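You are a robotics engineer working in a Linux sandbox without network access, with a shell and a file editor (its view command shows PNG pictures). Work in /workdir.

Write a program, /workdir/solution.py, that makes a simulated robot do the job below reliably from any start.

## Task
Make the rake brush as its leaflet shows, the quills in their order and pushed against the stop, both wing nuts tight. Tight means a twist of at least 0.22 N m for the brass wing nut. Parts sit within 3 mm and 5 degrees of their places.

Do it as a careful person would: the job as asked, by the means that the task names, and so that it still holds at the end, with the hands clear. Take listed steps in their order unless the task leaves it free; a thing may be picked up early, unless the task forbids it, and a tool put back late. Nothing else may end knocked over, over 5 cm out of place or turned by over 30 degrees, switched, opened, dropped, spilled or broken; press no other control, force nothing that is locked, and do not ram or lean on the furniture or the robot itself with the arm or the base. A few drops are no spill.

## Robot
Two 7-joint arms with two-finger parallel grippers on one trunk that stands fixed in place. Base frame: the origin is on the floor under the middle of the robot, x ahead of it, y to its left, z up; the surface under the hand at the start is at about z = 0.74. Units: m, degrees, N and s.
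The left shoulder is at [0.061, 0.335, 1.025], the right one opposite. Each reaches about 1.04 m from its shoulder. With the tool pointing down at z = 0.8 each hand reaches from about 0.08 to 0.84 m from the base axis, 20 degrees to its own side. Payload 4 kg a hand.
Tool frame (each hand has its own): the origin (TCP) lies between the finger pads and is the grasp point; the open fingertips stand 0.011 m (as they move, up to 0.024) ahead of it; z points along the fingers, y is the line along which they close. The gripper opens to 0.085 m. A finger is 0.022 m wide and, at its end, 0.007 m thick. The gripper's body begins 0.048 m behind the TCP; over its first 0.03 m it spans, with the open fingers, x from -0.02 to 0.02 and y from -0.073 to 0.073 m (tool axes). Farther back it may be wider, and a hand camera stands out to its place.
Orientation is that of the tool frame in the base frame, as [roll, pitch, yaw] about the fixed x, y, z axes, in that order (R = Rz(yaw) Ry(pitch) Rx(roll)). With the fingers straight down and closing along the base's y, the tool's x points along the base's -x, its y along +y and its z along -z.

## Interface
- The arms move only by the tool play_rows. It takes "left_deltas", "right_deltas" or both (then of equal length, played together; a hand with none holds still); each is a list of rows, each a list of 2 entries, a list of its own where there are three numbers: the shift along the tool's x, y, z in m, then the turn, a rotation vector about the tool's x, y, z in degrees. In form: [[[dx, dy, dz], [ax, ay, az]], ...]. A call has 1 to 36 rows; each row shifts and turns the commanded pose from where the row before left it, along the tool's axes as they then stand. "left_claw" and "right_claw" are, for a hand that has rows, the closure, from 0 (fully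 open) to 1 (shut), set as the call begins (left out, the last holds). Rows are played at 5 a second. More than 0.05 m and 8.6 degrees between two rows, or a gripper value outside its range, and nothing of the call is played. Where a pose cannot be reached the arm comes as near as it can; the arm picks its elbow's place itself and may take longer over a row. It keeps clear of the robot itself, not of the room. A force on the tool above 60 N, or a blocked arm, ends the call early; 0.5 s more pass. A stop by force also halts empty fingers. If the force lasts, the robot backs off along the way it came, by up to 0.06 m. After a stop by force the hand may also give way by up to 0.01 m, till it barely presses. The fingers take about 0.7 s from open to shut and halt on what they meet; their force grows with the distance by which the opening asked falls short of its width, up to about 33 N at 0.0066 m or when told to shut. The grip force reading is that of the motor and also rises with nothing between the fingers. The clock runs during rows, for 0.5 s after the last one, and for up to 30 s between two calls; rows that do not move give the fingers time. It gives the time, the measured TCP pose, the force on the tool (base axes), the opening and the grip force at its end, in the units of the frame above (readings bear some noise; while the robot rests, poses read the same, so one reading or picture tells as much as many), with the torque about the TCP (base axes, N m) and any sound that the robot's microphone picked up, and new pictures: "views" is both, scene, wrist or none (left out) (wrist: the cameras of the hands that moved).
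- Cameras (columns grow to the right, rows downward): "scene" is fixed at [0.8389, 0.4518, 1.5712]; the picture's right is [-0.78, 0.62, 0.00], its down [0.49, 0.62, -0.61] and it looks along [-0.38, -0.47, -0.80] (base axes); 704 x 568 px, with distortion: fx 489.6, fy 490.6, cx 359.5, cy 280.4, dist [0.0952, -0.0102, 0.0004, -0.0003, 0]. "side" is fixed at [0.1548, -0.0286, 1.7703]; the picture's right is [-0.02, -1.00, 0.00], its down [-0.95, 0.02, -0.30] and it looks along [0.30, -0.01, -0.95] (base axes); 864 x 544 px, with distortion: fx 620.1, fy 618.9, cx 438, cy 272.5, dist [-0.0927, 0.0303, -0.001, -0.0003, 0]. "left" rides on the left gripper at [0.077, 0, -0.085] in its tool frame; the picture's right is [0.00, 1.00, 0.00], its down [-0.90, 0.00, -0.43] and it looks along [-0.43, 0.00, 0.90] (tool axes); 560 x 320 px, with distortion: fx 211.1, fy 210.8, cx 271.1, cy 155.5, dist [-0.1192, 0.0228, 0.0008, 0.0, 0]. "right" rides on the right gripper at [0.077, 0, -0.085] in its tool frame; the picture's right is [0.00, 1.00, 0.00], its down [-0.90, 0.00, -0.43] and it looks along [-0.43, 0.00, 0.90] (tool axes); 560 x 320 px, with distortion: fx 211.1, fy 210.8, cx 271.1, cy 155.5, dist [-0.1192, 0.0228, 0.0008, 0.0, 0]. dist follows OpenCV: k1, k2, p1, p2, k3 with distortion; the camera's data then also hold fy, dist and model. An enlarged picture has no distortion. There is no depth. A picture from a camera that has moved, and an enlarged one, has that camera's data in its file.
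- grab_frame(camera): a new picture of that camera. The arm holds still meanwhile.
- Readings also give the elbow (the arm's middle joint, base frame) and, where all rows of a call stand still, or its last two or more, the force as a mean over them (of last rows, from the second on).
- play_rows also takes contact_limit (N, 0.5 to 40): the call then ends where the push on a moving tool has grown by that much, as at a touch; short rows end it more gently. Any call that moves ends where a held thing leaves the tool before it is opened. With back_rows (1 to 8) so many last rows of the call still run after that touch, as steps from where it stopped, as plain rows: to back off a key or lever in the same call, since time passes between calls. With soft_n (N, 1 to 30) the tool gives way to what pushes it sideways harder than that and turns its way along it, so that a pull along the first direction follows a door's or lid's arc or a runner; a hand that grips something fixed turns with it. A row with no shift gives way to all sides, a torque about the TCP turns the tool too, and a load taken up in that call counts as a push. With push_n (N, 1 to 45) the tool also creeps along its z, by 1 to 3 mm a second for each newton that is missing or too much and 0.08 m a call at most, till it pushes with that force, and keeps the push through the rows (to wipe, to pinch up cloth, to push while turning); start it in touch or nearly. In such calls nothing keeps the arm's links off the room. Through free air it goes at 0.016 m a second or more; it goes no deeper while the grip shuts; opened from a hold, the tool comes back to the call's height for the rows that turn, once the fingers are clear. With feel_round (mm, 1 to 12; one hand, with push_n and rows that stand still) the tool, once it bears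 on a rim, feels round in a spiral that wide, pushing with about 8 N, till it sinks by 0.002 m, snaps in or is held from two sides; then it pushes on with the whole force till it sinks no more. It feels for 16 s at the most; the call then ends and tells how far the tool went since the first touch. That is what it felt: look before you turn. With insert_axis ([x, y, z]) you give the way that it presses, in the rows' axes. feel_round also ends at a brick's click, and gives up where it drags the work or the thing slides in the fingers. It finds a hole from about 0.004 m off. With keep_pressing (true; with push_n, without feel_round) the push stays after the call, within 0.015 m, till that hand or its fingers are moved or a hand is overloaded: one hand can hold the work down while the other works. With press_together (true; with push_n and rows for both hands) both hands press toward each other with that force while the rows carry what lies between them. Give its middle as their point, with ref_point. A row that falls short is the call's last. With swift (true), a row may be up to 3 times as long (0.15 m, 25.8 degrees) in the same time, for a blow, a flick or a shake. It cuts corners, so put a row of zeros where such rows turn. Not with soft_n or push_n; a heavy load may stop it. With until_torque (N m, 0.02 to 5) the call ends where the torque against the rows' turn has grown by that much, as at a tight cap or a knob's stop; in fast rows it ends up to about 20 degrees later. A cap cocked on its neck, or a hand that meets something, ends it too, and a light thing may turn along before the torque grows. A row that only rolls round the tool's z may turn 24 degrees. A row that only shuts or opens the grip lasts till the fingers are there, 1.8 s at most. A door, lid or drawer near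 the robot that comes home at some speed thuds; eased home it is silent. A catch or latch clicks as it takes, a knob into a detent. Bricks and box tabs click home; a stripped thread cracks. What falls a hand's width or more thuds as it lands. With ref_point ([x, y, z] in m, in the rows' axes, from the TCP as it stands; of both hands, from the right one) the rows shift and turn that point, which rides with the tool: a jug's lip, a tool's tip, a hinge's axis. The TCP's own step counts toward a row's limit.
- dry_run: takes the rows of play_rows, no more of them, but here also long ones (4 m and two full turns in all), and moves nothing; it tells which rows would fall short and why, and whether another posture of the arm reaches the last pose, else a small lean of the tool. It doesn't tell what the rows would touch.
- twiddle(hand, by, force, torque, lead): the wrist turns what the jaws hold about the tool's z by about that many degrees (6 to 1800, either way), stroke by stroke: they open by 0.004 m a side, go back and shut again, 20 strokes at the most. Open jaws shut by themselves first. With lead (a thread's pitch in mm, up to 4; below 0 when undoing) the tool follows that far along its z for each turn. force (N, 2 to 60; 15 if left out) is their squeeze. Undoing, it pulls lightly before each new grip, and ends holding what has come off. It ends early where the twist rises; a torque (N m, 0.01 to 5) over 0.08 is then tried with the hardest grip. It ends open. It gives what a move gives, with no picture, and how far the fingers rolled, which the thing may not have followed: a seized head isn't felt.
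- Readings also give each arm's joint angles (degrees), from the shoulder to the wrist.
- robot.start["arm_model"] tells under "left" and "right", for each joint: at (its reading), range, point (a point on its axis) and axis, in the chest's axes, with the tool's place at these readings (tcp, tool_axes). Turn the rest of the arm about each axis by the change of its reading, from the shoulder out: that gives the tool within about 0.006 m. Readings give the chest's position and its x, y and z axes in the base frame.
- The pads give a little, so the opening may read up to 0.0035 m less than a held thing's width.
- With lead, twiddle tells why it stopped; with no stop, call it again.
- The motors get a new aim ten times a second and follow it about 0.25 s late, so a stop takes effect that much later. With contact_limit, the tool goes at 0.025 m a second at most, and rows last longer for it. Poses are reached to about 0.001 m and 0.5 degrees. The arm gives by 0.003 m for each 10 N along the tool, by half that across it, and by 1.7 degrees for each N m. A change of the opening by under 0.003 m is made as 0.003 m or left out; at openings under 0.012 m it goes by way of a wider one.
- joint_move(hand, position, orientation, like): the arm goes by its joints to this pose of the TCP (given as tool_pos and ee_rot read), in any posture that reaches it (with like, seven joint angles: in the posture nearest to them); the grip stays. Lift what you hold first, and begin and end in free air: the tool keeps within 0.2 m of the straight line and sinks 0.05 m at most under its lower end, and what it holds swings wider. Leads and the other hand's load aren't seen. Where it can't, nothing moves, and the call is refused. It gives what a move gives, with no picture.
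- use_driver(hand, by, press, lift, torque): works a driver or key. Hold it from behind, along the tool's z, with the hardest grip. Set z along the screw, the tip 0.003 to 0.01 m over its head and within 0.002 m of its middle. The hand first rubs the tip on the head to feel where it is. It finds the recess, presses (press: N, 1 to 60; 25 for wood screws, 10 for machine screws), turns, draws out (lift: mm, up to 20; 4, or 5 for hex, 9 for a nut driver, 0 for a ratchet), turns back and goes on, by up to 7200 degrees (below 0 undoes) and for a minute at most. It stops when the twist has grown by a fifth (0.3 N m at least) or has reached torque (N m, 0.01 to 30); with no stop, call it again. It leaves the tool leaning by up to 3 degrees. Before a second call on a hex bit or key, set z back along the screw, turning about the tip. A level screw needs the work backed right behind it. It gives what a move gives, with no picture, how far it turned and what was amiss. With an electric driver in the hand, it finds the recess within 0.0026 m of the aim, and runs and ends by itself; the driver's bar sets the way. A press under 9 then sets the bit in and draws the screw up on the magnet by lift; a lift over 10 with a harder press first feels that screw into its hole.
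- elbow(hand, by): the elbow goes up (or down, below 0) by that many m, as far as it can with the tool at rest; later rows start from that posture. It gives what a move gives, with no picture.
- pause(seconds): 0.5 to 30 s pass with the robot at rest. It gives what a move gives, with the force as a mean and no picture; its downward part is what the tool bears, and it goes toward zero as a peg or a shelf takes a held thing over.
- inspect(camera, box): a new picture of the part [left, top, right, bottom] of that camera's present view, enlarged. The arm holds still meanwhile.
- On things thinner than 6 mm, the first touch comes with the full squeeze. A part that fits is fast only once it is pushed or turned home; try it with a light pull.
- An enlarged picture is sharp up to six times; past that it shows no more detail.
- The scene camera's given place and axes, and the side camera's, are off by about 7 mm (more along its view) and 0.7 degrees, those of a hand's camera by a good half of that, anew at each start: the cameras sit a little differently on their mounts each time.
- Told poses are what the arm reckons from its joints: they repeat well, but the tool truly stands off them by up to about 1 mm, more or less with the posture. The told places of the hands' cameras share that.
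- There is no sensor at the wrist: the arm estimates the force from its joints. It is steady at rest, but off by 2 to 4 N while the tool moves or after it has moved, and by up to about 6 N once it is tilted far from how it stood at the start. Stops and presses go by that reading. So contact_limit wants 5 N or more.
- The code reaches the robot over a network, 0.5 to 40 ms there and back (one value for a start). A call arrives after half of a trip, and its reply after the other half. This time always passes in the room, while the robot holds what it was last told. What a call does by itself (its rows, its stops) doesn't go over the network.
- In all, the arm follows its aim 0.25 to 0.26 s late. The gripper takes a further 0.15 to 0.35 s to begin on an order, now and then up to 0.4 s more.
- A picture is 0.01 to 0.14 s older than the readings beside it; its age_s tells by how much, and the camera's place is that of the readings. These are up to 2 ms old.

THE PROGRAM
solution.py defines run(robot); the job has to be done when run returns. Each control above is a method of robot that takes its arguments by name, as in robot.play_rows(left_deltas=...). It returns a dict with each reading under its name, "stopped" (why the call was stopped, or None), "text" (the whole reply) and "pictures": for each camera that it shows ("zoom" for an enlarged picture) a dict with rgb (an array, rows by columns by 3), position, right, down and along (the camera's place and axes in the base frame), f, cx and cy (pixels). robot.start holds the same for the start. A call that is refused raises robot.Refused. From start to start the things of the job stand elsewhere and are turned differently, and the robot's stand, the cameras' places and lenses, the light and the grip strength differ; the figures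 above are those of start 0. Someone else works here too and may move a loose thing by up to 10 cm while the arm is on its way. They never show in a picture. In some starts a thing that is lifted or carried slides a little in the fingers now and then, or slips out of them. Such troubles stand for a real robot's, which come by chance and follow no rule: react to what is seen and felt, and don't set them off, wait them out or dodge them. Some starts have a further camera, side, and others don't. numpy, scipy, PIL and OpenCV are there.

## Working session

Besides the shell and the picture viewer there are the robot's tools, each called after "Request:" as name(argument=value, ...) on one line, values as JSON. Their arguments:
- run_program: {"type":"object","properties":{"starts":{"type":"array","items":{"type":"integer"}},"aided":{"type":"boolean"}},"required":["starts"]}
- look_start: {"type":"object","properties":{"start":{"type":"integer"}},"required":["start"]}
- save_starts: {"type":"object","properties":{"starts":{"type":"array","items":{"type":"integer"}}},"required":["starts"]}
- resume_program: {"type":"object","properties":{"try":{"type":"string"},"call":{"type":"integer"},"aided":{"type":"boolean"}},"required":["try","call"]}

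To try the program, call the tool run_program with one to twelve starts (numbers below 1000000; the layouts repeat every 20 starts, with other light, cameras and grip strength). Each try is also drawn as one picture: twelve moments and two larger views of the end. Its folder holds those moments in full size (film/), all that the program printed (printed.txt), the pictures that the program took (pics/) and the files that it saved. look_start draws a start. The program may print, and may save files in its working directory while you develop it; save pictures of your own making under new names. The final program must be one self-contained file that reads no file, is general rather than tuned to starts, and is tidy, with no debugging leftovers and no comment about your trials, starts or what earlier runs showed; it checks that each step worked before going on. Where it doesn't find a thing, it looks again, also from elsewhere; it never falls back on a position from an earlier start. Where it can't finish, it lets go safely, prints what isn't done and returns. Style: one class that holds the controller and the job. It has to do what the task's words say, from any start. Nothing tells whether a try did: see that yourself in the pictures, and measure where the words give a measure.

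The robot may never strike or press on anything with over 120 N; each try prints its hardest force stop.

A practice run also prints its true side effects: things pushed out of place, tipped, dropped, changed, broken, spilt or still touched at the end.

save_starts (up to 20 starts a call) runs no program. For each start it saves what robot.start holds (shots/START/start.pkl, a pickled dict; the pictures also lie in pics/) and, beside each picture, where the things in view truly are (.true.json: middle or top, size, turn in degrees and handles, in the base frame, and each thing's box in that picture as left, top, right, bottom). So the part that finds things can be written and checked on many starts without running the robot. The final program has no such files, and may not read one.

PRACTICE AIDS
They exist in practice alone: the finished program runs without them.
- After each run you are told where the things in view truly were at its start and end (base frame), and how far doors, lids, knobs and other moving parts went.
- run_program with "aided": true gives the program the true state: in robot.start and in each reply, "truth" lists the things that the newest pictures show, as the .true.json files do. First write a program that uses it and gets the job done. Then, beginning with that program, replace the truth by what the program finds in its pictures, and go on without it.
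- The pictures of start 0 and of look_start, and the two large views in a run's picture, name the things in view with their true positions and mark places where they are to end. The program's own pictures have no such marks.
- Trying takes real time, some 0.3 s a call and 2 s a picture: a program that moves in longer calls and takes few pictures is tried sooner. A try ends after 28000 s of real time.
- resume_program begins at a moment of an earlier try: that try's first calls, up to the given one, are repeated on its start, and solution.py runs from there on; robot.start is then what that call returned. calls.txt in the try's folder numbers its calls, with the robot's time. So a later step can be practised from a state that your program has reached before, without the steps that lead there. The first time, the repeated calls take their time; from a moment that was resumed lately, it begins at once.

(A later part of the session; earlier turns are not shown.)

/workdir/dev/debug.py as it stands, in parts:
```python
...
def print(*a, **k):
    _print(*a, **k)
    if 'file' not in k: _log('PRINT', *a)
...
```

Request:
run_program(starts=[103,109,111,115,117,118,119,120,122,124,127,133], aided=false)

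```text
start 103: the program ran to its end; ended at 777 s after 391 calls; force stops 0; side effects: none; picture: runs/031_start103/film.png
truly, at the start (base frame, m): rake brush paddle middle [0.439, -0.121, 0.764], turned -91.0 degrees; pine needle quill middle [0.386, -0.38, 0.752], turned -3.0 degrees; flax quill middle [0.537, -0.389, 0.752], turned -3.0 degrees; iris leaf quill middle [0.31, -0.376, 0.752], turned -3.0 degrees; coconut fibre quill middle [0.5, -0.387, 0.752], turned -3.0 degrees; iris leaf quill middle [0.424, -0.382, 0.752], turned -3.0 degrees; flax quill middle [0.349, -0.378, 0.752], turned 177.0 degrees; pine needle quill middle [0.463, -0.385, 0.752], turned 177.0 degrees; cork strip middle [0.459, 0.069, 0.755], turned -9.0 degrees; red clamp bar middle [0.52, 0.164, 0.746], turned 17.0 degrees; brass wing nut middle [0.291, -0.055, 0.747], turned -72.0 degrees; brass wing nut middle [0.294, -0.201, 0.747], turned -40.0 degrees; purple paint pan middle [0.507, -0.598, 0.748], turned -90.0 degrees; black paint pan middle [0.569, -0.598, 0.748], turned -90.0 degrees; brown paint pan middle [0.507, -0.658, 0.748], turned -90.0 degrees; yellow paint pan middle [0.569, -0.658, 0.748], turned -90.0 degrees
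truly, at the end (base frame, m): rake brush paddle middle [0.432, -0.117, 0.764], turned -95.0 degrees; pine needle quill middle [0.522, -0.202, 0.756], turned -95.0 degrees; flax quill middle [0.532, -0.073, 0.756], turned -95.0 degrees; iris leaf quill middle [0.526, -0.151, 0.756], turned -95.0 degrees; coconut fibre quill middle [0.528, -0.125, 0.756], turned -94.0 degrees; iris leaf quill middle [0.53, -0.099, 0.756], turned -94.0 degrees; flax quill middle [0.524, -0.176, 0.756], turned -94.0 degrees; pine needle quill middle [0.534, -0.047, 0.756], turned -95.0 degrees; cork strip middle [0.495, -0.122, 0.764], turned -95.0 degrees; red clamp bar middle [0.495, -0.123, 0.773], turned -94.0 degrees; brass wing nut middle [0.504, -0.022, 0.788], turned -55.0 degrees; brass wing nut middle [0.488, -0.222, 0.789], turned -171.0 degrees; red t-shirt middle [0.49, 0.571, 0.756], its own corners (two of the hem, then the upper outer ends) [[0.417, 0.522, 0.742], [0.593, 0.454, 0.752], [0.573, 0.558, 0.749], [0.511, 0.681, 0.741]], the middle of its top edge [0.575, 0.528, 0.746], 36% lying open; purple paint pan middle [0.507, -0.598, 0.748], turned -90.0 degrees; quill rest middle [0.431, -0.356, 0.745], turned -93.0 degrees; black paint pan middle [0.569, -0.598, 0.748], turned -90.0 degrees
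The rake brush is made.

start 109: the program ran to its end; ended at 772 s after 400 calls; force stops 0; side effects: none; picture: runs/031_start109/film.png
truly, at the start (base frame, m): rake brush paddle middle [0.641, 0.014, 0.764], turned -94.0 degrees; pine needle quill middle [0.593, -0.24, 0.752], turned 14.0 degrees; flax quill middle [0.741, -0.205, 0.752], turned 14.0 degrees; iris leaf quill middle [0.52, -0.258, 0.752], turned 14.0 degrees; coconut fibre quill middle [0.704, -0.214, 0.752], turned 14.0 degrees; iris leaf quill middle [0.63, -0.231, 0.752], turned 14.0 degrees; flax quill middle [0.558, -0.249, 0.752], turned -166.0 degrees; pine needle quill middle [0.669, -0.222, 0.752], turned -166.0 degrees; cork strip middle [0.684, 0.19, 0.755], turned 7.0 degrees; red clamp bar middle [0.615, 0.349, 0.746], turned 41.0 degrees; brass wing nut middle [0.449, 0.167, 0.747], turned 51.0 degrees; brass wing nut middle [0.446, -0.024, 0.749], turned -56.0 degrees; quill rest middle [0.625, -0.205, 0.745], turned -76.0 degrees; purple paint pan middle [0.657, -0.448, 0.748], turned -90.0 degrees; black paint pan middle [0.719, -0.448, 0.748], turned -90.0 degrees; brown paint pan middle [0.657, -0.508, 0.748], turned -90.0 degrees
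truly, at the end (base frame, m): rake brush paddle middle [0.532, 0.022, 0.764], turned -110.0 degrees; pine needle quill middle [0.597, -0.084, 0.756], turned 70.0 degrees; flax quill middle [0.64, 0.038, 0.756], turned 70.0 degrees; iris leaf quill middle [0.615, -0.035, 0.756], turned 71.0 degrees; coconut fibre quill middle [0.623, -0.011, 0.756], turned 70.0 degrees; iris leaf quill middle [0.631, 0.013, 0.756], turned 70.0 degrees; flax quill middle [0.606, -0.06, 0.756], turned 71.0 degrees; pine needle quill middle [0.649, 0.062, 0.756], turned -110.0 degrees; cork strip middle [0.592, 0.001, 0.765], turned -110.0 degrees; red clamp bar middle [0.592, 0.001, 0.774], turned -110.0 degrees; brass wing nut middle [0.626, 0.094, 0.788], turned -84.0 degrees; brass wing nut middle [0.559, -0.094, 0.789], turned -110.0 degrees; brown paint pan middle [0.657, -0.508, 0.748], turned -90.0 degrees; purple paint pan middle [0.657, -0.448, 0.748], turned -90.0 degrees; red paint pan middle [0.657, -0.568, 0.748], turned -90.0 degrees; yellow paint pan middle [0.719, -0.508, 0.748], turned -90.0 degrees
The rake brush is made.

start 111: the program ran to its end; ended at 806 s after 402 calls; force stops 0; side effects: none; picture: runs/031_start111/film.png
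truly, at the start (base frame, m): rake brush paddle middle [0.579, -0.099, 0.764], turned 93.0 degrees; pine needle quill middle [0.51, -0.348, 0.752], turned 2.0 degrees; flax quill middle [0.662, -0.344, 0.752], turned 2.0 degrees; iris leaf quill middle [0.434, -0.351, 0.752], turned 2.0 degrees; coconut fibre quill middle [0.624, -0.345, 0.752], turned 2.0 degrees; iris leaf quill middle [0.548, -0.347, 0.752], turned 2.0 degrees; flax quill middle [0.474, -0.349, 0.752], turned -178.0 degrees; pine needle quill middle [0.588, -0.346, 0.752], turned -178.0 degrees; cork strip middle [0.453, 0.101, 0.755], turned 11.0 degrees; red clamp bar middle [0.542, 0.244, 0.746], turned 139.0 degrees; brass wing nut middle [0.346, -0.086, 0.749], turned -60.0 degrees; brass wing nut middle [0.409, -0.169, 0.747], turned -90.0 degrees; bar rest middle [0.448, 0.129, 0.746], turned -79.0 degrees; quill rest middle [0.548, -0.321, 0.745], turned -88.0 degrees; purple paint pan middle [0.557, -0.548, 0.748], turned -90.0 degrees; black paint pan middle [0.619, -0.548, 0.748], turned -90.0 degrees
truly, at the end (base frame, m): rake brush paddle middle [0.458, -0.066, 0.764], turned -113.0 degrees; pine needle quill middle [0.578, -0.032, 0.756], turned -113.0 degrees; flax quill middle [0.528, -0.152, 0.756], turned 67.0 degrees; iris leaf quill middle [0.538, -0.127, 0.756], turned 68.0 degrees; coconut fibre quill middle [0.547, -0.104, 0.756], turned 67.0 degrees; iris leaf quill middle [0.557, -0.08, 0.756], turned 67.0 degrees; flax quill middle [0.567, -0.056, 0.756], turned 67.0 degrees; pine needle quill middle [0.518, -0.175, 0.756], turned 67.0 degrees; cork strip middle [0.518, -0.09, 0.765], turned -113.0 degrees; red clamp bar middle [0.518, -0.09, 0.774], turned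 67.0 degrees; brass wing nut middle [0.557, 0.001, 0.788], turned 97.0 degrees; brass wing nut middle [0.479, -0.183, 0.789], turned 68.0 degrees; purple paint pan middle [0.557, -0.548, 0.748], turned -90.0 degrees; red t-shirt middle [0.539, 0.621, 0.756], its own corners (two of the hem, then the upper outer ends) [[0.467, 0.572, 0.742], [0.643, 0.505, 0.752], [0.623, 0.608, 0.749], [0.561, 0.731, 0.741]], the middle of its top edge [0.624, 0.579, 0.746], 36% lying open; brown paint pan middle [0.557, -0.608, 0.748], turned -90.0 degrees; black paint pan middle [0.619, -0.548, 0.748], turned -90.0 degrees
The rake brush is made.

start 115: the program ran to its end; ended at 814 s after 406 calls; force stops 0; side effects: none; picture: runs/031_start115/film.png
truly, at the start (base frame, m): rake brush paddle middle [0.498, -0.096, 0.764], turned -79.0 degrees; pine needle quill middle [0.43, -0.334, 0.752], turned -1.0 degrees; flax quill middle [0.582, -0.337, 0.752], turned -1.0 degrees; iris leaf quill middle [0.354, -0.332, 0.752], turned -1.0 degrees; coconut fibre quill middle [0.544, -0.336, 0.752], turned -1.0 degrees; iris leaf quill middle [0.468, -0.335, 0.752], turned -1.0 degrees; flax quill middle [0.394, -0.333, 0.752], turned 179.0 degrees; pine needle quill middle [0.508, -0.335, 0.752], turned 179.0 degrees; cork strip middle [0.476, 0.112, 0.755], turned -2.0 degrees; red clamp bar middle [0.483, 0.205, 0.753], turned -152.0 degrees; brass wing nut middle [0.344, -0.01, 0.747], turned -148.0 degrees; brass wing nut middle [0.344, -0.22, 0.747], turned -138.0 degrees; quill rest middle [0.469, -0.308, 0.745], turned -91.0 degrees; purple paint pan middle [0.557, -0.548, 0.748], turned -90.0 degrees; black paint pan middle [0.619, -0.548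, 0.748], turned -90.0 degrees; bar rest middle [0.477, 0.14, 0.746], turned -92.0 degrees
truly, at the end (base frame, m): rake brush paddle middle [0.461, -0.089, 0.764], turned -86.0 degrees; pine needle quill middle [0.562, -0.16, 0.756], turned -86.0 degrees; flax quill middle [0.56, -0.135, 0.756], turned 94.0 degrees; iris leaf quill middle [0.559, -0.108, 0.756], turned -86.0 degrees; coconut fibre quill middle [0.557, -0.083, 0.756], turned -86.0 degrees; iris leaf quill middle [0.555, -0.057, 0.756], turned -86.0 degrees; flax quill middle [0.553, -0.031, 0.756], turned -86.0 degrees; pine needle quill middle [0.552, -0.005, 0.756], turned -86.0 degrees; cork strip middle [0.524, -0.085, 0.765], turned -86.0 degrees; red clamp bar middle [0.524, -0.085, 0.774], turned 94.0 degrees; brass wing nut middle [0.518, 0.015, 0.788], turned 127.0 degrees; brass wing nut middle [0.532, -0.184, 0.789], turned 95.0 degrees; purple paint pan middle [0.557, -0.548, 0.748], turned -90.0 degrees; red t-shirt middle [0.54, 0.621, 0.756], its own corners (two of the hem, then the upper outer ends) [[0.467, 0.572, 0.742], [0.643, 0.504, 0.752], [0.623, 0.608, 0.749], [0.561, 0.731, 0.741]], the middle of its top edge [0.625, 0.578, 0.746], 36% lying open; brown paint pan middle [0.557, -0.608, 0.748], turned -90.0 degrees; black paint pan middle [0.619, -0.548, 0.748], turned -90.0 degrees
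The rake brush is made.

start 117: the program ran to its end; ended at 866 s after 437 calls; force stops 0; side effects: none; picture: runs/031_start117/film.png
truly, at the start (base frame, m): rake brush paddle middle [0.568, -0.108, 0.764], turned -3.0 degrees; pine needle quill middle [0.449, -0.397, 0.752], turned 9.0 degrees; flax quill middle [0.599, -0.373, 0.752], turned 9.0 degrees; iris leaf quill middle [0.374, -0.409, 0.752], turned 9.0 degrees; coconut fibre quill middle [0.562, -0.379, 0.752], turned 9.0 degrees; iris leaf quill middle [0.487, -0.391, 0.752], turned 9.0 degrees; flax quill middle [0.413, -0.403, 0.752], turned -171.0 degrees; pine needle quill middle [0.526, -0.385, 0.752], turned -171.0 degrees; cork strip middle [0.522, 0.042, 0.755], turned 0.0 degrees; red clamp bar middle [0.596, 0.206, 0.746], turned 27.0 degrees; brass wing nut middle [0.381, -0.093, 0.747], turned 165.0 degrees; brass wing nut middle [0.352, -0.214, 0.747], turned 2.0 degrees; bar rest middle [0.522, 0.07, 0.746], turned -90.0 degrees; quill rest middle [0.483, -0.365, 0.745], turned -81.0 degrees; rake brush leaflet middle [0.835, -0.213, 0.873], turned -82.0 degrees; purple paint pan middle [0.557, -0.598, 0.748], turned -90.0 degrees
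truly, at the end (base frame, m): rake brush paddle middle [0.474, -0.139, 0.764], turned -74.0 degrees; pine needle quill middle [0.589, -0.187, 0.756], turned -73.0 degrees; flax quill middle [0.553, -0.063, 0.756], turned -74.0 degrees; iris leaf quill middle [0.575, -0.138, 0.756], turned -74.0 degrees; coconut fibre quill middle [0.567, -0.113, 0.756], turned -74.0 degrees; iris leaf quill middle [0.56, -0.088, 0.756], turned -74.0 degrees; flax quill middle [0.582, -0.162, 0.756], turned -74.0 degrees; pine needle quill middle [0.546, -0.038, 0.756], turned -74.0 degrees; cork strip middle [0.535, -0.121, 0.765], turned -74.0 degrees; red clamp bar middle [0.536, -0.122, 0.774], turned -74.0 degrees; brass wing nut middle [0.509, -0.025, 0.788], turned -51.0 degrees; brass wing nut middle [0.564, -0.217, 0.789], turned 105.0 degrees; red t-shirt middle [0.539, 0.571, 0.756], its own corners (two of the hem, then the upper outer ends) [[0.467, 0.522, 0.742], [0.643, 0.455, 0.752], [0.623, 0.558, 0.749], [0.561, 0.681, 0.741]], the middle of its top edge [0.624, 0.529, 0.746], 36% lying open; quill rest middle [0.492, -0.363, 0.745], turned -81.0 degrees; purple paint pan middle [0.557, -0.598, 0.748], turned -90.0 degrees; black paint pan middle [0.619, -0.598, 0.748], turned -90.0 degrees
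Setback: the lying wing nut is not where it was
The rake brush is made.

start 118: the program ran to its end; ended at 785 s after 395 calls; force stops 0; side effects: none; picture: runs/031_start118/film.png
truly, at the start (base frame, m): rake brush paddle middle [0.412, -0.07, 0.764], turned -95.0 degrees; pine needle quill middle [0.402, -0.312, 0.752], turned -9.0 degrees; flax quill middle [0.552, -0.335, 0.752], turned -9.0 degrees; iris leaf quill middle [0.327, -0.3, 0.752], turned -9.0 degrees; coconut fibre quill middle [0.515, -0.33, 0.752], turned -9.0 degrees; iris leaf quill middle [0.44, -0.318, 0.752], turned -9.0 degrees; flax quill middle [0.366, -0.306, 0.752], turned 171.0 degrees; pine needle quill middle [0.479, -0.324, 0.752], turned 171.0 degrees; cork strip middle [0.456, 0.111, 0.755], turned 0.0 degrees; red clamp bar middle [0.42, 0.196, 0.746], turned 159.0 degrees; brass wing nut middle [0.25, 0.097, 0.747], turned 173.0 degrees; brass wing nut middle [0.256, -0.03, 0.747], turned -7.0 degrees; bar rest middle [0.456, 0.139, 0.746], turned -90.0 degrees; purple paint pan middle [0.457, -0.548, 0.748], turned -90.0 degrees; black paint pan middle [0.519, -0.548, 0.748], turned -90.0 degrees; quill rest middle [0.445, -0.291, 0.745], turned -99.0 degrees
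truly, at the end (base frame, m): rake brush paddle middle [0.408, -0.063, 0.764], turned -101.0 degrees; pine needle quill middle [0.519, -0.005, 0.756], turned 80.0 degrees; flax quill middle [0.494, -0.132, 0.756], turned 80.0 degrees; iris leaf quill middle [0.498, -0.107, 0.756], turned 80.0 degrees; coconut fibre quill middle [0.503, -0.081, 0.756], turned 79.0 degrees; iris leaf quill middle [0.508, -0.056, 0.756], turned 79.0 degrees; flax quill middle [0.513, -0.03, 0.756], turned 79.0 degrees; pine needle quill middle [0.489, -0.157, 0.756], turned 80.0 degrees; cork strip middle [0.471, -0.075, 0.765], turned -101.0 degrees; red clamp bar middle [0.471, -0.075, 0.774], turned 79.0 degrees; brass wing nut middle [0.453, -0.173, 0.788], turned -174.0 degrees; brass wing nut middle [0.49, 0.023, 0.788], turned 109.0 degrees; purple paint pan middle [0.457, -0.548, 0.748], turned -90.0 degrees; black paint pan middle [0.519, -0.548, 0.748], turned -90.0 degrees; red t-shirt middle [0.439, 0.621, 0.756], its own corners (two of the hem, then the upper outer ends) [[0.367, 0.572, 0.742], [0.543, 0.504, 0.752], [0.523, 0.608, 0.749], [0.461, 0.731, 0.741]], the middle of its top edge [0.524, 0.578, 0.746], 36% lying open; brown paint pan middle [0.457, -0.608, 0.748], turned -90.0 degrees
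The rake brush is made.

start 119: the program ran to its end; ended at 779 s after 397 calls; force stops 0; side effects: none; picture: runs/031_start119/film.png
truly, at the start (base frame, m): rake brush paddle middle [0.49, 0.014, 0.764], turned -97.0 degrees; pine needle quill middle [0.441, -0.244, 0.752], turned 0.0 degrees; flax quill middle [0.593, -0.244, 0.752], turned 0.0 degrees; iris leaf quill middle [0.365, -0.244, 0.752], turned 0.0 degrees; coconut fibre quill middle [0.555, -0.244, 0.752], turned 0.0 degrees; iris leaf quill middle [0.479, -0.244, 0.752], turned 0.0 degrees; flax quill middle [0.404, -0.244, 0.752], turned 180.0 degrees; pine needle quill middle [0.518, -0.244, 0.752], turned 180.0 degrees; cork strip middle [0.574, 0.233, 0.755], turned 1.0 degrees; red clamp bar middle [0.575, 0.307, 0.758], turned 9.0 degrees; brass wing nut middle [0.341, 0.045, 0.747], turned 73.0 degrees; brass wing nut middle [0.353, -0.06, 0.747], turned -85.0 degrees; quill rest middle [0.48, -0.217, 0.745], turned -90.0 degrees; bar rest middle [0.573, 0.261, 0.746], turned -89.0 degrees; purple paint pan middle [0.557, -0.448, 0.748], turned -90.0 degrees; black paint pan middle [0.619, -0.448, 0.748], turned -90.0 degrees
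truly, at the end (base frame, m): rake brush paddle middle [0.484, 0.02, 0.764], turned -101.0 degrees; pine needle quill middle [0.564, -0.075, 0.756], turned -101.0 degrees; flax quill middle [0.588, 0.052, 0.756], turned -101.0 degrees; iris leaf quill middle [0.574, -0.024, 0.756], turned -101.0 degrees; coconut fibre quill middle [0.579, 0.002, 0.756], turned -101.0 degrees; iris leaf quill middle [0.584, 0.026, 0.756], turned -101.0 degrees; flax quill middle [0.569, -0.049, 0.756], turned -101.0 degrees; pine needle quill middle [0.594, 0.077, 0.756], turned -101.0 degrees; cork strip middle [0.547, 0.008, 0.765], turned -101.0 degrees; red clamp bar middle [0.547, 0.008, 0.774], turned -101.0 degrees; brass wing nut middle [0.566, 0.106, 0.788], turned 101.0 degrees; brass wing nut middle [0.528, -0.091, 0.789], turned 78.0 degrees; brown paint pan middle [0.557, -0.508, 0.748], turned -90.0 degrees; purple paint pan middle [0.557, -0.448, 0.748], turned -90.0 degrees; red paint pan middle [0.557, -0.568, 0.748], turned -90.0 degrees; yellow paint pan middle [0.619, -0.508, 0.748], turned -90.0 degrees
The rake brush is made.

start 120: the program ran to its end; ended at 772 s after 395 calls; force stops 0; side effects: none; picture: runs/031_start120/film.png
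truly, at the start (base frame, m): rake brush paddle middle [0.496, -0.022, 0.764], turned -100.0 degrees; pine needle quill middle [0.471, -0.282, 0.752], turned -2.0 degrees; flax quill middle [0.622, -0.287, 0.752], turned -2.0 degrees; iris leaf quill middle [0.395, -0.28, 0.752], turned -2.0 degrees; coconut fibre quill middle [0.584, -0.286, 0.752], turned -2.0 degrees; iris leaf quill middle [0.508, -0.284, 0.752], turned -2.0 degrees; flax quill middle [0.434, -0.281, 0.752], turned 178.0 degrees; pine needle quill middle [0.548, -0.285, 0.752], turned 178.0 degrees; cork strip middle [0.481, 0.167, 0.755], turned 5.0 degrees; red clamp bar middle [0.612, 0.309, 0.746], turned -177.0 degrees; brass wing nut middle [0.345, 0.052, 0.747], turned 160.0 degrees; brass wing nut middle [0.34, -0.024, 0.747], turned 81.0 degrees; bar rest middle [0.479, 0.194, 0.746], turned -85.0 degrees; quill rest middle [0.51, -0.257, 0.745], turned -92.0 degrees; rake brush leaflet middle [0.795, -0.012, 0.873], turned -81.0 degrees; purple paint pan middle [0.557, -0.498, 0.748], turned -90.0 degrees
truly, at the end (base frame, m): rake brush paddle middle [0.489, -0.019, 0.764], turned -103.0 degrees; pine needle quill middle [0.567, -0.116, 0.756], turned 77.0 degrees; flax quill middle [0.595, 0.01, 0.756], turned 77.0 degrees; iris leaf quill middle [0.578, -0.065, 0.756], turned 78.0 degrees; coconut fibre quill middle [0.584, -0.04, 0.756], turned 77.0 degrees; iris leaf quill middle [0.589, -0.015, 0.756], turned 77.0 degrees; flax quill middle [0.572, -0.09, 0.756], turned 78.0 degrees; pine needle quill middle [0.601, 0.036, 0.756], turned -103.0 degrees; cork strip middle [0.552, -0.032, 0.765], turned -103.0 degrees; red clamp bar middle [0.553, -0.033, 0.774], turned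 77.0 degrees; brass wing nut middle [0.574, 0.065, 0.788], turned -66.0 degrees; brass wing nut middle [0.53, -0.13, 0.789], turned 76.0 degrees; purple paint pan middle [0.557, -0.498, 0.748], turned -90.0 degrees; brown paint pan middle [0.557, -0.558, 0.748], turned -90.0 degrees; black paint pan middle [0.619, -0.498, 0.748], turned -90.0 degrees; red paint pan middle [0.557, -0.618, 0.748], turned -90.0 degrees
The rake brush is made.

start 122: the program ran to its end; ended at 767 s after 395 calls; force stops 0; side effects: none; picture: runs/031_start122/film.png
truly, at the start (base frame, m): rake brush paddle middle [0.496, 0.012, 0.764], turned -81.0 degrees; pine needle quill middle [0.456, -0.24, 0.752], turned -10.0 degrees; flax quill middle [0.605, -0.266, 0.752], turned -10.0 degrees; iris leaf quill middle [0.381, -0.227, 0.752], turned -10.0 degrees; coconut fibre quill middle [0.568, -0.26, 0.752], turned -10.0 degrees; iris leaf quill middle [0.493, -0.247, 0.752], turned -10.0 degrees; flax quill middle [0.42, -0.234, 0.752], turned 170.0 degrees; pine needle quill middle [0.532, -0.253, 0.752], turned 170.0 degrees; cork strip middle [0.449, 0.213, 0.755], turned 0.0 degrees; red clamp bar middle [0.456, 0.379, 0.746], turned 12.0 degrees; brass wing nut middle [0.345, 0.114, 0.747], turned -26.0 degrees; brass wing nut middle [0.545, -0.124, 0.749], turned -106.0 degrees; quill rest middle [0.499, -0.221, 0.745], turned -100.0 degrees; bar rest middle [0.45, 0.241, 0.746], turned -90.0 degrees; rake brush leaflet middle [0.757, 0.057, 0.873], turned -92.0 degrees; purple paint pan middle [0.557, -0.448, 0.748], turned -90.0 degrees
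truly, at the end (base frame, m): rake brush paddle middle [0.454, 0.014, 0.764], turned -85.0 degrees; pine needle quill middle [0.544, 0.1, 0.756], turned 95.0 degrees; flax quill middle [0.556, -0.028, 0.756], turned 95.0 degrees; iris leaf quill middle [0.549, 0.048, 0.756], turned 95.0 degrees; coconut fibre quill middle [0.55, 0.022, 0.756], turned 95.0 degrees; iris leaf quill middle [0.553, -0.003, 0.756], turned 95.0 degrees; flax quill middle [0.546, 0.074, 0.756], turned 95.0 degrees; pine needle quill middle [0.558, -0.054, 0.756], turned 95.0 degrees; cork strip middle [0.518, 0.02, 0.765], turned -85.0 degrees; red clamp bar middle [0.518, 0.021, 0.774], turned -85.0 degrees; brass wing nut middle [0.509, 0.119, 0.788], turned -48.0 degrees; brass wing nut middle [0.528, -0.08, 0.789], turned -85.0 degrees; brown paint pan middle [0.557, -0.508, 0.748], turned -90.0 degrees; purple paint pan middle [0.557, -0.448, 0.748], turned -90.0 degrees; red paint pan middle [0.557, -0.568, 0.748], turned -90.0 degrees; yellow paint pan middle [0.619, -0.508, 0.748], turned -90.0 degrees
The rake brush is made.

start 124: the program ran to its end; ended at 743 s after 375 calls; force stops 0; side effects: none; picture: runs/031_start124/film.png
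truly, at the start (base frame, m): rake brush paddle middle [0.483, -0.037, 0.764], turned -101.0 degrees; pine needle quill middle [0.427, -0.256, 0.752], turned -4.0 degrees; flax quill middle [0.579, -0.266, 0.752], turned -4.0 degrees; iris leaf quill middle [0.351, -0.251, 0.752], turned -4.0 degrees; coconut fibre quill middle [0.541, -0.263, 0.752], turned -4.0 degrees; iris leaf quill middle [0.465, -0.259, 0.752], turned -4.0 degrees; flax quill middle [0.391, -0.254, 0.752], turned 176.0 degrees; pine needle quill middle [0.504, -0.261, 0.752], turned 176.0 degrees; cork strip middle [0.529, 0.167, 0.755], turned 0.0 degrees; red clamp bar middle [0.496, 0.296, 0.746], turned -42.0 degrees; brass wing nut middle [0.352, 0.13, 0.747], turned 39.0 degrees; brass wing nut middle [0.426, -0.144, 0.749], turned -36.0 degrees; quill rest middle [0.467, -0.232, 0.745], turned -94.0 degrees; bar rest middle [0.529, 0.195, 0.746], turned -90.0 degrees; purple paint pan middle [0.557, -0.498, 0.748], turned -90.0 degrees; black paint pan middle [0.619, -0.498, 0.748], turned -90.0 degrees
truly, at the end (base frame, m): rake brush paddle middle [0.478, -0.032, 0.764], turned -102.0 degrees; pine needle quill middle [0.557, -0.128, 0.756], turned -102.0 degrees; flax quill middle [0.583, -0.002, 0.756], turned -102.0 degrees; iris leaf quill middle [0.567, -0.078, 0.756], turned -102.0 degrees; coconut fibre quill middle [0.572, -0.052, 0.756], turned -101.0 degrees; iris leaf quill middle [0.578, -0.027, 0.756], turned -102.0 degrees; flax quill middle [0.562, -0.103, 0.756], turned -102.0 degrees; pine needle quill middle [0.588, 0.024, 0.756], turned -102.0 degrees; cork strip middle [0.54, -0.045, 0.765], turned -102.0 degrees; red clamp bar middle [0.541, -0.045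, 0.774], turned -102.0 degrees; brass wing nut middle [0.561, 0.052, 0.788], turned -77.0 degrees; brass wing nut middle [0.52, -0.143, 0.789], turned -100.0 degrees; purple paint pan middle [0.557, -0.498, 0.748], turned -90.0 degrees; brown paint pan middle [0.557, -0.558, 0.748], turned -90.0 degrees; black paint pan middle [0.619, -0.498, 0.748], turned -90.0 degrees; red paint pan middle [0.557, -0.618, 0.748], turned -90.0 degrees
The rake brush is made.

start 127: the program ran to its end; ended at 802 s after 403 calls; force stops 0; side effects: none; picture: runs/031_start127/film.png
truly, at the start (base frame, m): rake brush paddle middle [0.494, -0.066, 0.764], turned -5.0 degrees; pine needle quill middle [0.431, -0.339, 0.752], turned -7.0 degrees; flax quill middle [0.582, -0.356, 0.752], turned -7.0 degrees; iris leaf quill middle [0.356, -0.33, 0.752], turned -7.0 degrees; coconut fibre quill middle [0.544, -0.352, 0.752], turned -7.0 degrees; iris leaf quill middle [0.469, -0.343, 0.752], turned -7.0 degrees; flax quill middle [0.395, -0.335, 0.752], turned 173.0 degrees; pine needle quill middle [0.508, -0.348, 0.752], turned 173.0 degrees; cork strip middle [0.469, 0.118, 0.755], turned -1.0 degrees; red clamp bar middle [0.505, 0.265, 0.753], turned -59.0 degrees; brass wing nut middle [0.336, 0.042, 0.747], turned 132.0 degrees; brass wing nut middle [0.344, -0.056, 0.747], turned -82.0 degrees; quill rest middle [0.473, -0.317, 0.745], turned -97.0 degrees; bar rest middle [0.469, 0.146, 0.746], turned -91.0 degrees; purple paint pan middle [0.557, -0.548, 0.748], turned -90.0 degrees; rake brush leaflet middle [0.827, -0.11, 0.873], turned -85.0 degrees
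truly, at the end (base frame, m): rake brush paddle middle [0.464, -0.063, 0.764], turned -75.0 degrees; pine needle quill middle [0.537, 0.038, 0.756], turned 105.0 degrees; flax quill middle [0.572, -0.087, 0.756], turned 106.0 degrees; iris leaf quill middle [0.565, -0.062, 0.756], turned 106.0 degrees; coconut fibre quill middle [0.558, -0.038, 0.756], turned 105.0 degrees; iris leaf quill middle [0.551, -0.013, 0.756], turned 105.0 degrees; flax quill middle [0.544, 0.012, 0.756], turned -75.0 degrees; pine needle quill middle [0.579, -0.112, 0.756], turned -74.0 degrees; cork strip middle [0.526, -0.046, 0.765], turned -75.0 degrees; red clamp bar middle [0.527, -0.046, 0.774], turned -75.0 degrees; brass wing nut middle [0.553, -0.142, 0.788], turned 33.0 degrees; brass wing nut middle [0.5, 0.051, 0.789], turned -52.0 degrees; purple paint pan middle [0.557, -0.548, 0.748], turned -90.0 degrees; red t-shirt middle [0.54, 0.621, 0.756], its own corners (two of the hem, then the upper outer ends) [[0.467, 0.572, 0.742], [0.643, 0.504, 0.752], [0.623, 0.608, 0.749], [0.561, 0.731, 0.741]], the middle of its top edge [0.625, 0.578, 0.746], 36% lying open; brown paint pan middle [0.557, -0.608, 0.748], turned -90.0 degrees; quill rest middle [0.473, -0.317, 0.745], turned -97.0 degrees
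The rake brush is made.

start 133: the program ran to its end; ended at 795 s after 397 calls; force stops 0; side effects: none; picture: runs/031_start133/film.png
truly, at the start (base frame, m): rake brush paddle middle [0.456, -0.024, 0.764], turned -88.0 degrees; pine needle quill middle [0.378, -0.26, 0.752], turned -1.0 degrees; flax quill middle [0.529, -0.263, 0.752], turned -1.0 degrees; iris leaf quill middle [0.302, -0.258, 0.752], turned -1.0 degrees; coconut fibre quill middle [0.491, -0.262, 0.752], turned -1.0 degrees; iris leaf quill middle [0.415, -0.261, 0.752], turned -1.0 degrees; flax quill middle [0.341, -0.259, 0.752], turned 179.0 degrees; pine needle quill middle [0.455, -0.261, 0.752], turned 179.0 degrees; cork strip middle [0.427, 0.157, 0.755], turned 8.0 degrees; red clamp bar middle [0.436, 0.305, 0.746], turned 6.0 degrees; brass wing nut middle [0.315, 0.059, 0.747], turned 136.0 degrees; brass wing nut middle [0.289, -0.126, 0.747], turned 88.0 degrees; quill rest middle [0.417, -0.234, 0.745], turned -91.0 degrees; purple paint pan middle [0.507, -0.498, 0.748], turned -90.0 degrees; bar rest middle [0.423, 0.185, 0.746], turned -82.0 degrees; black paint pan middle [0.569, -0.498, 0.748], turned -90.0 degrees
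truly, at the end (base frame, m): rake brush paddle middle [0.447, -0.022, 0.764], turned -89.0 degrees; pine needle quill middle [0.545, -0.099, 0.756], turned -90.0 degrees; flax quill middle [0.544, 0.031, 0.756], turned -89.0 degrees; iris leaf quill middle [0.544, -0.048, 0.756], turned -89.0 degrees; coconut fibre quill middle [0.544, -0.022, 0.756], turned -89.0 degrees; iris leaf quill middle [0.544, 0.004, 0.756], turned -89.0 degrees; flax quill middle [0.545, -0.073, 0.756], turned -89.0 degrees; pine needle quill middle [0.543, 0.056, 0.756], turned -89.0 degrees; cork strip middle [0.511, -0.022, 0.765], turned -90.0 degrees; red clamp bar middle [0.511, -0.022, 0.774], turned -89.0 degrees; brass wing nut middle [0.511, 0.079, 0.788], turned -58.0 degrees; brass wing nut middle [0.513, -0.121, 0.789], turned 92.0 degrees; purple paint pan middle [0.507, -0.498, 0.748], turned -90.0 degrees; brown paint pan middle [0.507, -0.558, 0.748], turned -90.0 degrees; black paint pan middle [0.569, -0.498, 0.748], turned -90.0 degrees; yellow paint pan middle [0.569, -0.558, 0.748], turned -90.0 degrees
The rake brush is made.
```

```bash
cd /workdir && cmp solution.py sol_031.py && echo "solution.py is the file that ran in batch 031" ; ls runs/031_start103 runs/031_start103/film; ls runs/031_start103/pics | tail -4; tail -22 runs/031_start103/calls.txt | cut -c1-170; for d in runs/031_*; do echo "$d: $(tr '\n' '|' < $d/printed.txt)"; done
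```

```text
solution.py is the file that ran in batch 031
runs/031_start103:
calls.txt
film
film.png
pics
printed.txt
solution.py

runs/031_start103/film:
00_0s.png
01_33s.png
02_69s.png
03_115s.png
04_146s.png
05_188s.png
06_235s.png
07_296s.png
08_365s.png
09_509s.png
10_639s.png
11_777s.png
434_zoom.json
434_zoom.png
436_zoom.json
436_zoom.png
370 727.0 s play_rows
371 728.3 s play_rows
372 731.7 s play_rows
373 733.0 s play_rows
374 740.7 s play_rows
375 742.0 s play_rows
376 745.5 s play_rows
377 746.8 s play_rows
378 752.4 s play_rows
379 753.3 s play_rows
380 754.6 s play_rows
381 755.7 s play_rows
382 756.4 s play_rows
383 757.5 s play_rows
384 759.5 s play_rows
385 764.1 s joint_move
386 765.4 s play_rows
387 765.4 s inspect
388 766.7 s play_rows
389 766.7 s inspect
390 768.1 s play_rows
391 776.5 s joint_move
runs/031_start103: The rake brush is made.|
runs/031_start109: The rake brush is made.|
runs/031_start111: The rake brush is made.|
runs/031_start115: The rake brush is made.|
runs/031_start117: Setback: the lying wing nut is not where it was|The rake brush is made.|
runs/031_start118: The rake brush is made.|
runs/031_start119: The rake brush is made.|
runs/031_start120: The rake brush is made.|
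runs/031_start122: The rake brush is made.|
runs/031_start124: The rake brush is made.|
runs/031_start127: The rake brush is made.|
runs/031_start133: The rake brush is made.|
```

View /workdir/runs/031_start117/film.png

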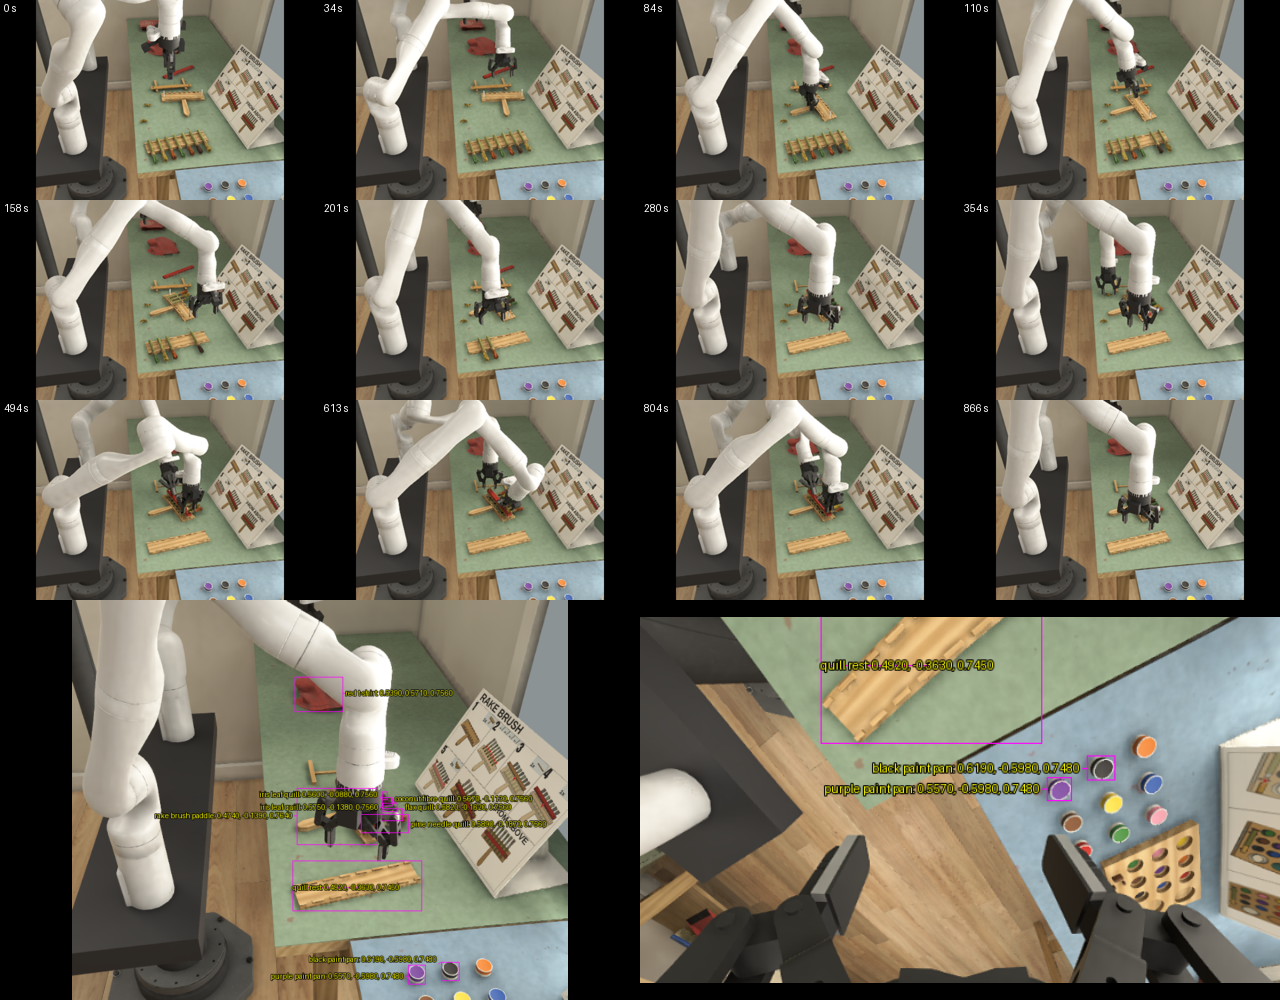

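```bash
cd /workdir && cat > dev/t27.py <<'E'
import glob, re, cv2, numpy as np
# true end positions of batch 031 (mm): paddle x y yaw | quills (kind x y yaw) | cork | bar | nuts
T = {
103: ((432,-117,-95), 'p522,-202,-95 f532,-73,-95 i526,-151,-95 c528,-125,-94 i530,-99,-94 f524,-176,-94 p534,-47,-95', (495,-122,-95), (495,-123,-94), (504,-22), (488,-222)),
109: ((532,22,-110), 'p597,-84,70 f640,38,70 i615,-35,71 c623,-11,70 i631,13,70 f606,-60,71 p649,62,-110', (592,1,-110), (592,1,-110), (626,94), (559,-94)),
111: ((458,-66,-113), 'p578,-32,-113 f528,-152,67 i538,-127,68 c547,-104,67 i557,-80,67 f567,-56,67 p518,-175,67', (518,-90,-113), (518,-90,67), (557,1), (479,-183)),
115: ((461,-89,-86), 'p562,-160,-86 f560,-135,94 i559,-108,-86 c557,-83,-86 i555,-57,-86 f553,-31,-86 p552,-5,-86', (524,-85,-86), (524,-85,94), (518,15), (532,-184)),
117: ((474,-139,-74), 'p589,-187,-73 f553,-63,-74 i575,-138,-74 c567,-113,-74 i560,-88,-74 f582,-162,-74 p546,-38,-74', (535,-121,-74), (536,-122,-74), (509,-25), (564,-217)),
118: ((408,-63,-101), 'p519,-5,80 f494,-132,80 i498,-107,80 c503,-81,79 i508,-56,79 f513,-30,79 p489,-157,80', (471,-75,-101), (471,-75,79), (490,23), (453,-173)),
119: ((484,20,-101), 'p564,-75,-101 f588,52,-101 i574,-24,-101 c579,2,-101 i584,26,-101 f569,-49,-101 p594,77,-101', (547,8,-101), (547,8,-101), (566,106), (528,-91)),
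120: ((489,-19,-103), 'p567,-116,77 f595,10,77 i578,-65,78 c584,-40,77 i589,-15,77 f572,-90,78 p601,36,-103', (552,-32,-103), (553,-33,77), (574,65), (530,-130)),
122: ((454,14,-85), 'p544,100,95 f556,-28,95 i549,48,95 c550,22,95 i553,-3,95 f546,74,95 p558,-54,95', (518,20,-85), (518,21,-85), (509,119), (528,-80)),
124: ((478,-32,-102), 'p557,-128,-102 f583,-2,-102 i567,-78,-102 c572,-52,-101 i578,-27,-102 f562,-103,-102 p588,24,-102', (540,-45,-102), (541,-45,-102), (561,52), (520,-143)),
127: ((464,-63,-75), 'p537,38,105 f572,-87,106 i565,-62,106 c558,-38,105 i551,-13,105 f544,12,-75 p579,-112,-74', (526,-46,-75), (527,-46,-75), (500,51), (553,-142)),
133: ((447,-22,-89), 'p545,-99,-90 f544,31,-89 i544,-48,-89 c544,-22,-89 i544,4,-89 f545,-73,-89 p543,56,-89', (511,-22,-90), (511,-22,-89), (511,79), (513,-121))}
for s,(pad,q,cork,bar,nl,nr) in T.items():
    a=np.radians(pad[2]); ex=np.array([np.cos(a),np.sin(a)]); ey=np.array([-np.sin(a),np.cos(a)])
    o=np.array(pad[:2])+64*ey     # studs' line: 64 mm from the middle of the paddle's box
    loc=lambda p:np.array([(np.array(p[:2])-o)@ex,(np.array(p[:2])-o)@ey])
    Q=sorted((*loc(v),(v[2]-pad[2]+90)%180-90,k) for k,v in ((w[0],[int(x) for x in w[1:].split(',')]) for w in q.split()))
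    x,y,t=np.array([r[:3] for r in Q]).T
    print(s,''.join(r[3] for r in Q),'side %.1f'%np.abs(x-np.arange(-78,79,26)).max(),'along %.1f..%.1f'%(y.min(),y.max()),'turn %d'%np.abs(t).max(),
          'cork %.1f bar %.1f'%(np.linalg.norm(loc(cork)),np.linalg.norm(loc(bar))),'nuts %.1f'%max(np.linalg.norm(loc(nl)-(-100,0)),np.linalg.norm(loc(nr)-(100,0))))
ims=[]
for s in T:
    f=max(glob.glob(f'runs/031_start{s}/pics/*_zoom.png'),key=lambda f:int(re.search(r'(\d+)_zoom',f).group(1)))
    im=cv2.resize(cv2.imread(f),(448,256),interpolation=cv2.INTER_AREA); cv2.putText(im,str(s),(4,18),0,0.6,(255,0,255),2); ims.append(im)
cv2.imwrite('v/m.png',np.vstack([np.hstack(ims[i:i+3]) for i in range(0,12,3)]))
E
python dev/t27.py; grep -n "#" solution.py | cut -c1-150; grep -n -i -E "open\(|pickle|truth|aided|debug|trial|run 0" solution.py
```

```text
103 pficifp side 1.2 along 31.5..33.1 turn 1 cork 1.0 bar 0.9 nuts 1.1
109 pficifp side 0.8 along 32.0..33.6 turn 1 cork 0.9 bar 0.9 nuts 1.1
111 pficifp side 1.1 along 32.4..34.0 turn 1 cork 1.5 bar 1.5 nuts 1.2
115 pficifp side 0.8 along 31.6..32.6 turn 0 cork 1.0 bar 1.0 nuts 0.3
117 pficifp side 0.9 along 32.6..33.5 turn 1 cork 0.6 bar 0.8 nuts 1.1
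118 pficifp side 1.2 along 32.7..33.9 turn 1 cork 0.3 bar 0.3 nuts 1.3
119 pficifp side 1.1 along 32.0..33.1 turn 0 cork 0.3 bar 0.3 nuts 0.7
120 pficifp side 1.5 along 32.5..33.8 turn 1 cork 1.5 bar 1.7 nuts 1.4
122 pficifp side 1.3 along 32.3..34.0 turn 0 cork 0.5 bar 1.4 nuts 1.5
124 pficifp side 0.8 along 32.0..33.2 turn 1 cork 0.7 bar 0.5 nuts 0.6
127 pficifp side 0.9 along 32.7..34.4 turn 1 cork 0.5 bar 1.3 nuts 1.7
133 pficifp side 1.7 along 32.5..33.9 turn 1 cork 1.1 bar 1.1 nuts 1.8
28:# Poses
119:# Parts: each is a list of convex solids with their colours
165:# Ranges of log(red / green) and log(blue / green), taken relative to the table top.
178:# The paddle's origin is on the table between the studs; x runs along the head and y towards the tufts.
191:# A quill's origin is the middle of its butt; x runs towards the tuft. The fingers that lay it must come down between
192:# the studs and the front teeth.
218:# What is laid on the paddle, in the leaflet's order, and where.
222:# A nut's origin is the middle of its base, with the wings along y. It stands upright, lies on its hub with the bore
223:# along x, is tilted further and rests on its wing tips, or stands on its wings.
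229:# The nuts must be tight to 0.22 N m. The arm's torque reading is only good to about 0.3 N m, so it must show more.
250:# A nut that has fallen on the brush may lie any way. It is pinched as low as the brush allows, whatever its width.
286:# Pictures
446:# The plan: the table top's tint as seen from straight above, NaN where it has not been seen
630:    # Moving
728:    # Looking
880:    # Handling
1027:    # The steps
1151:        # A touch on the bar tells how deep the nut sits in the fingers.
1232:    # The job
```

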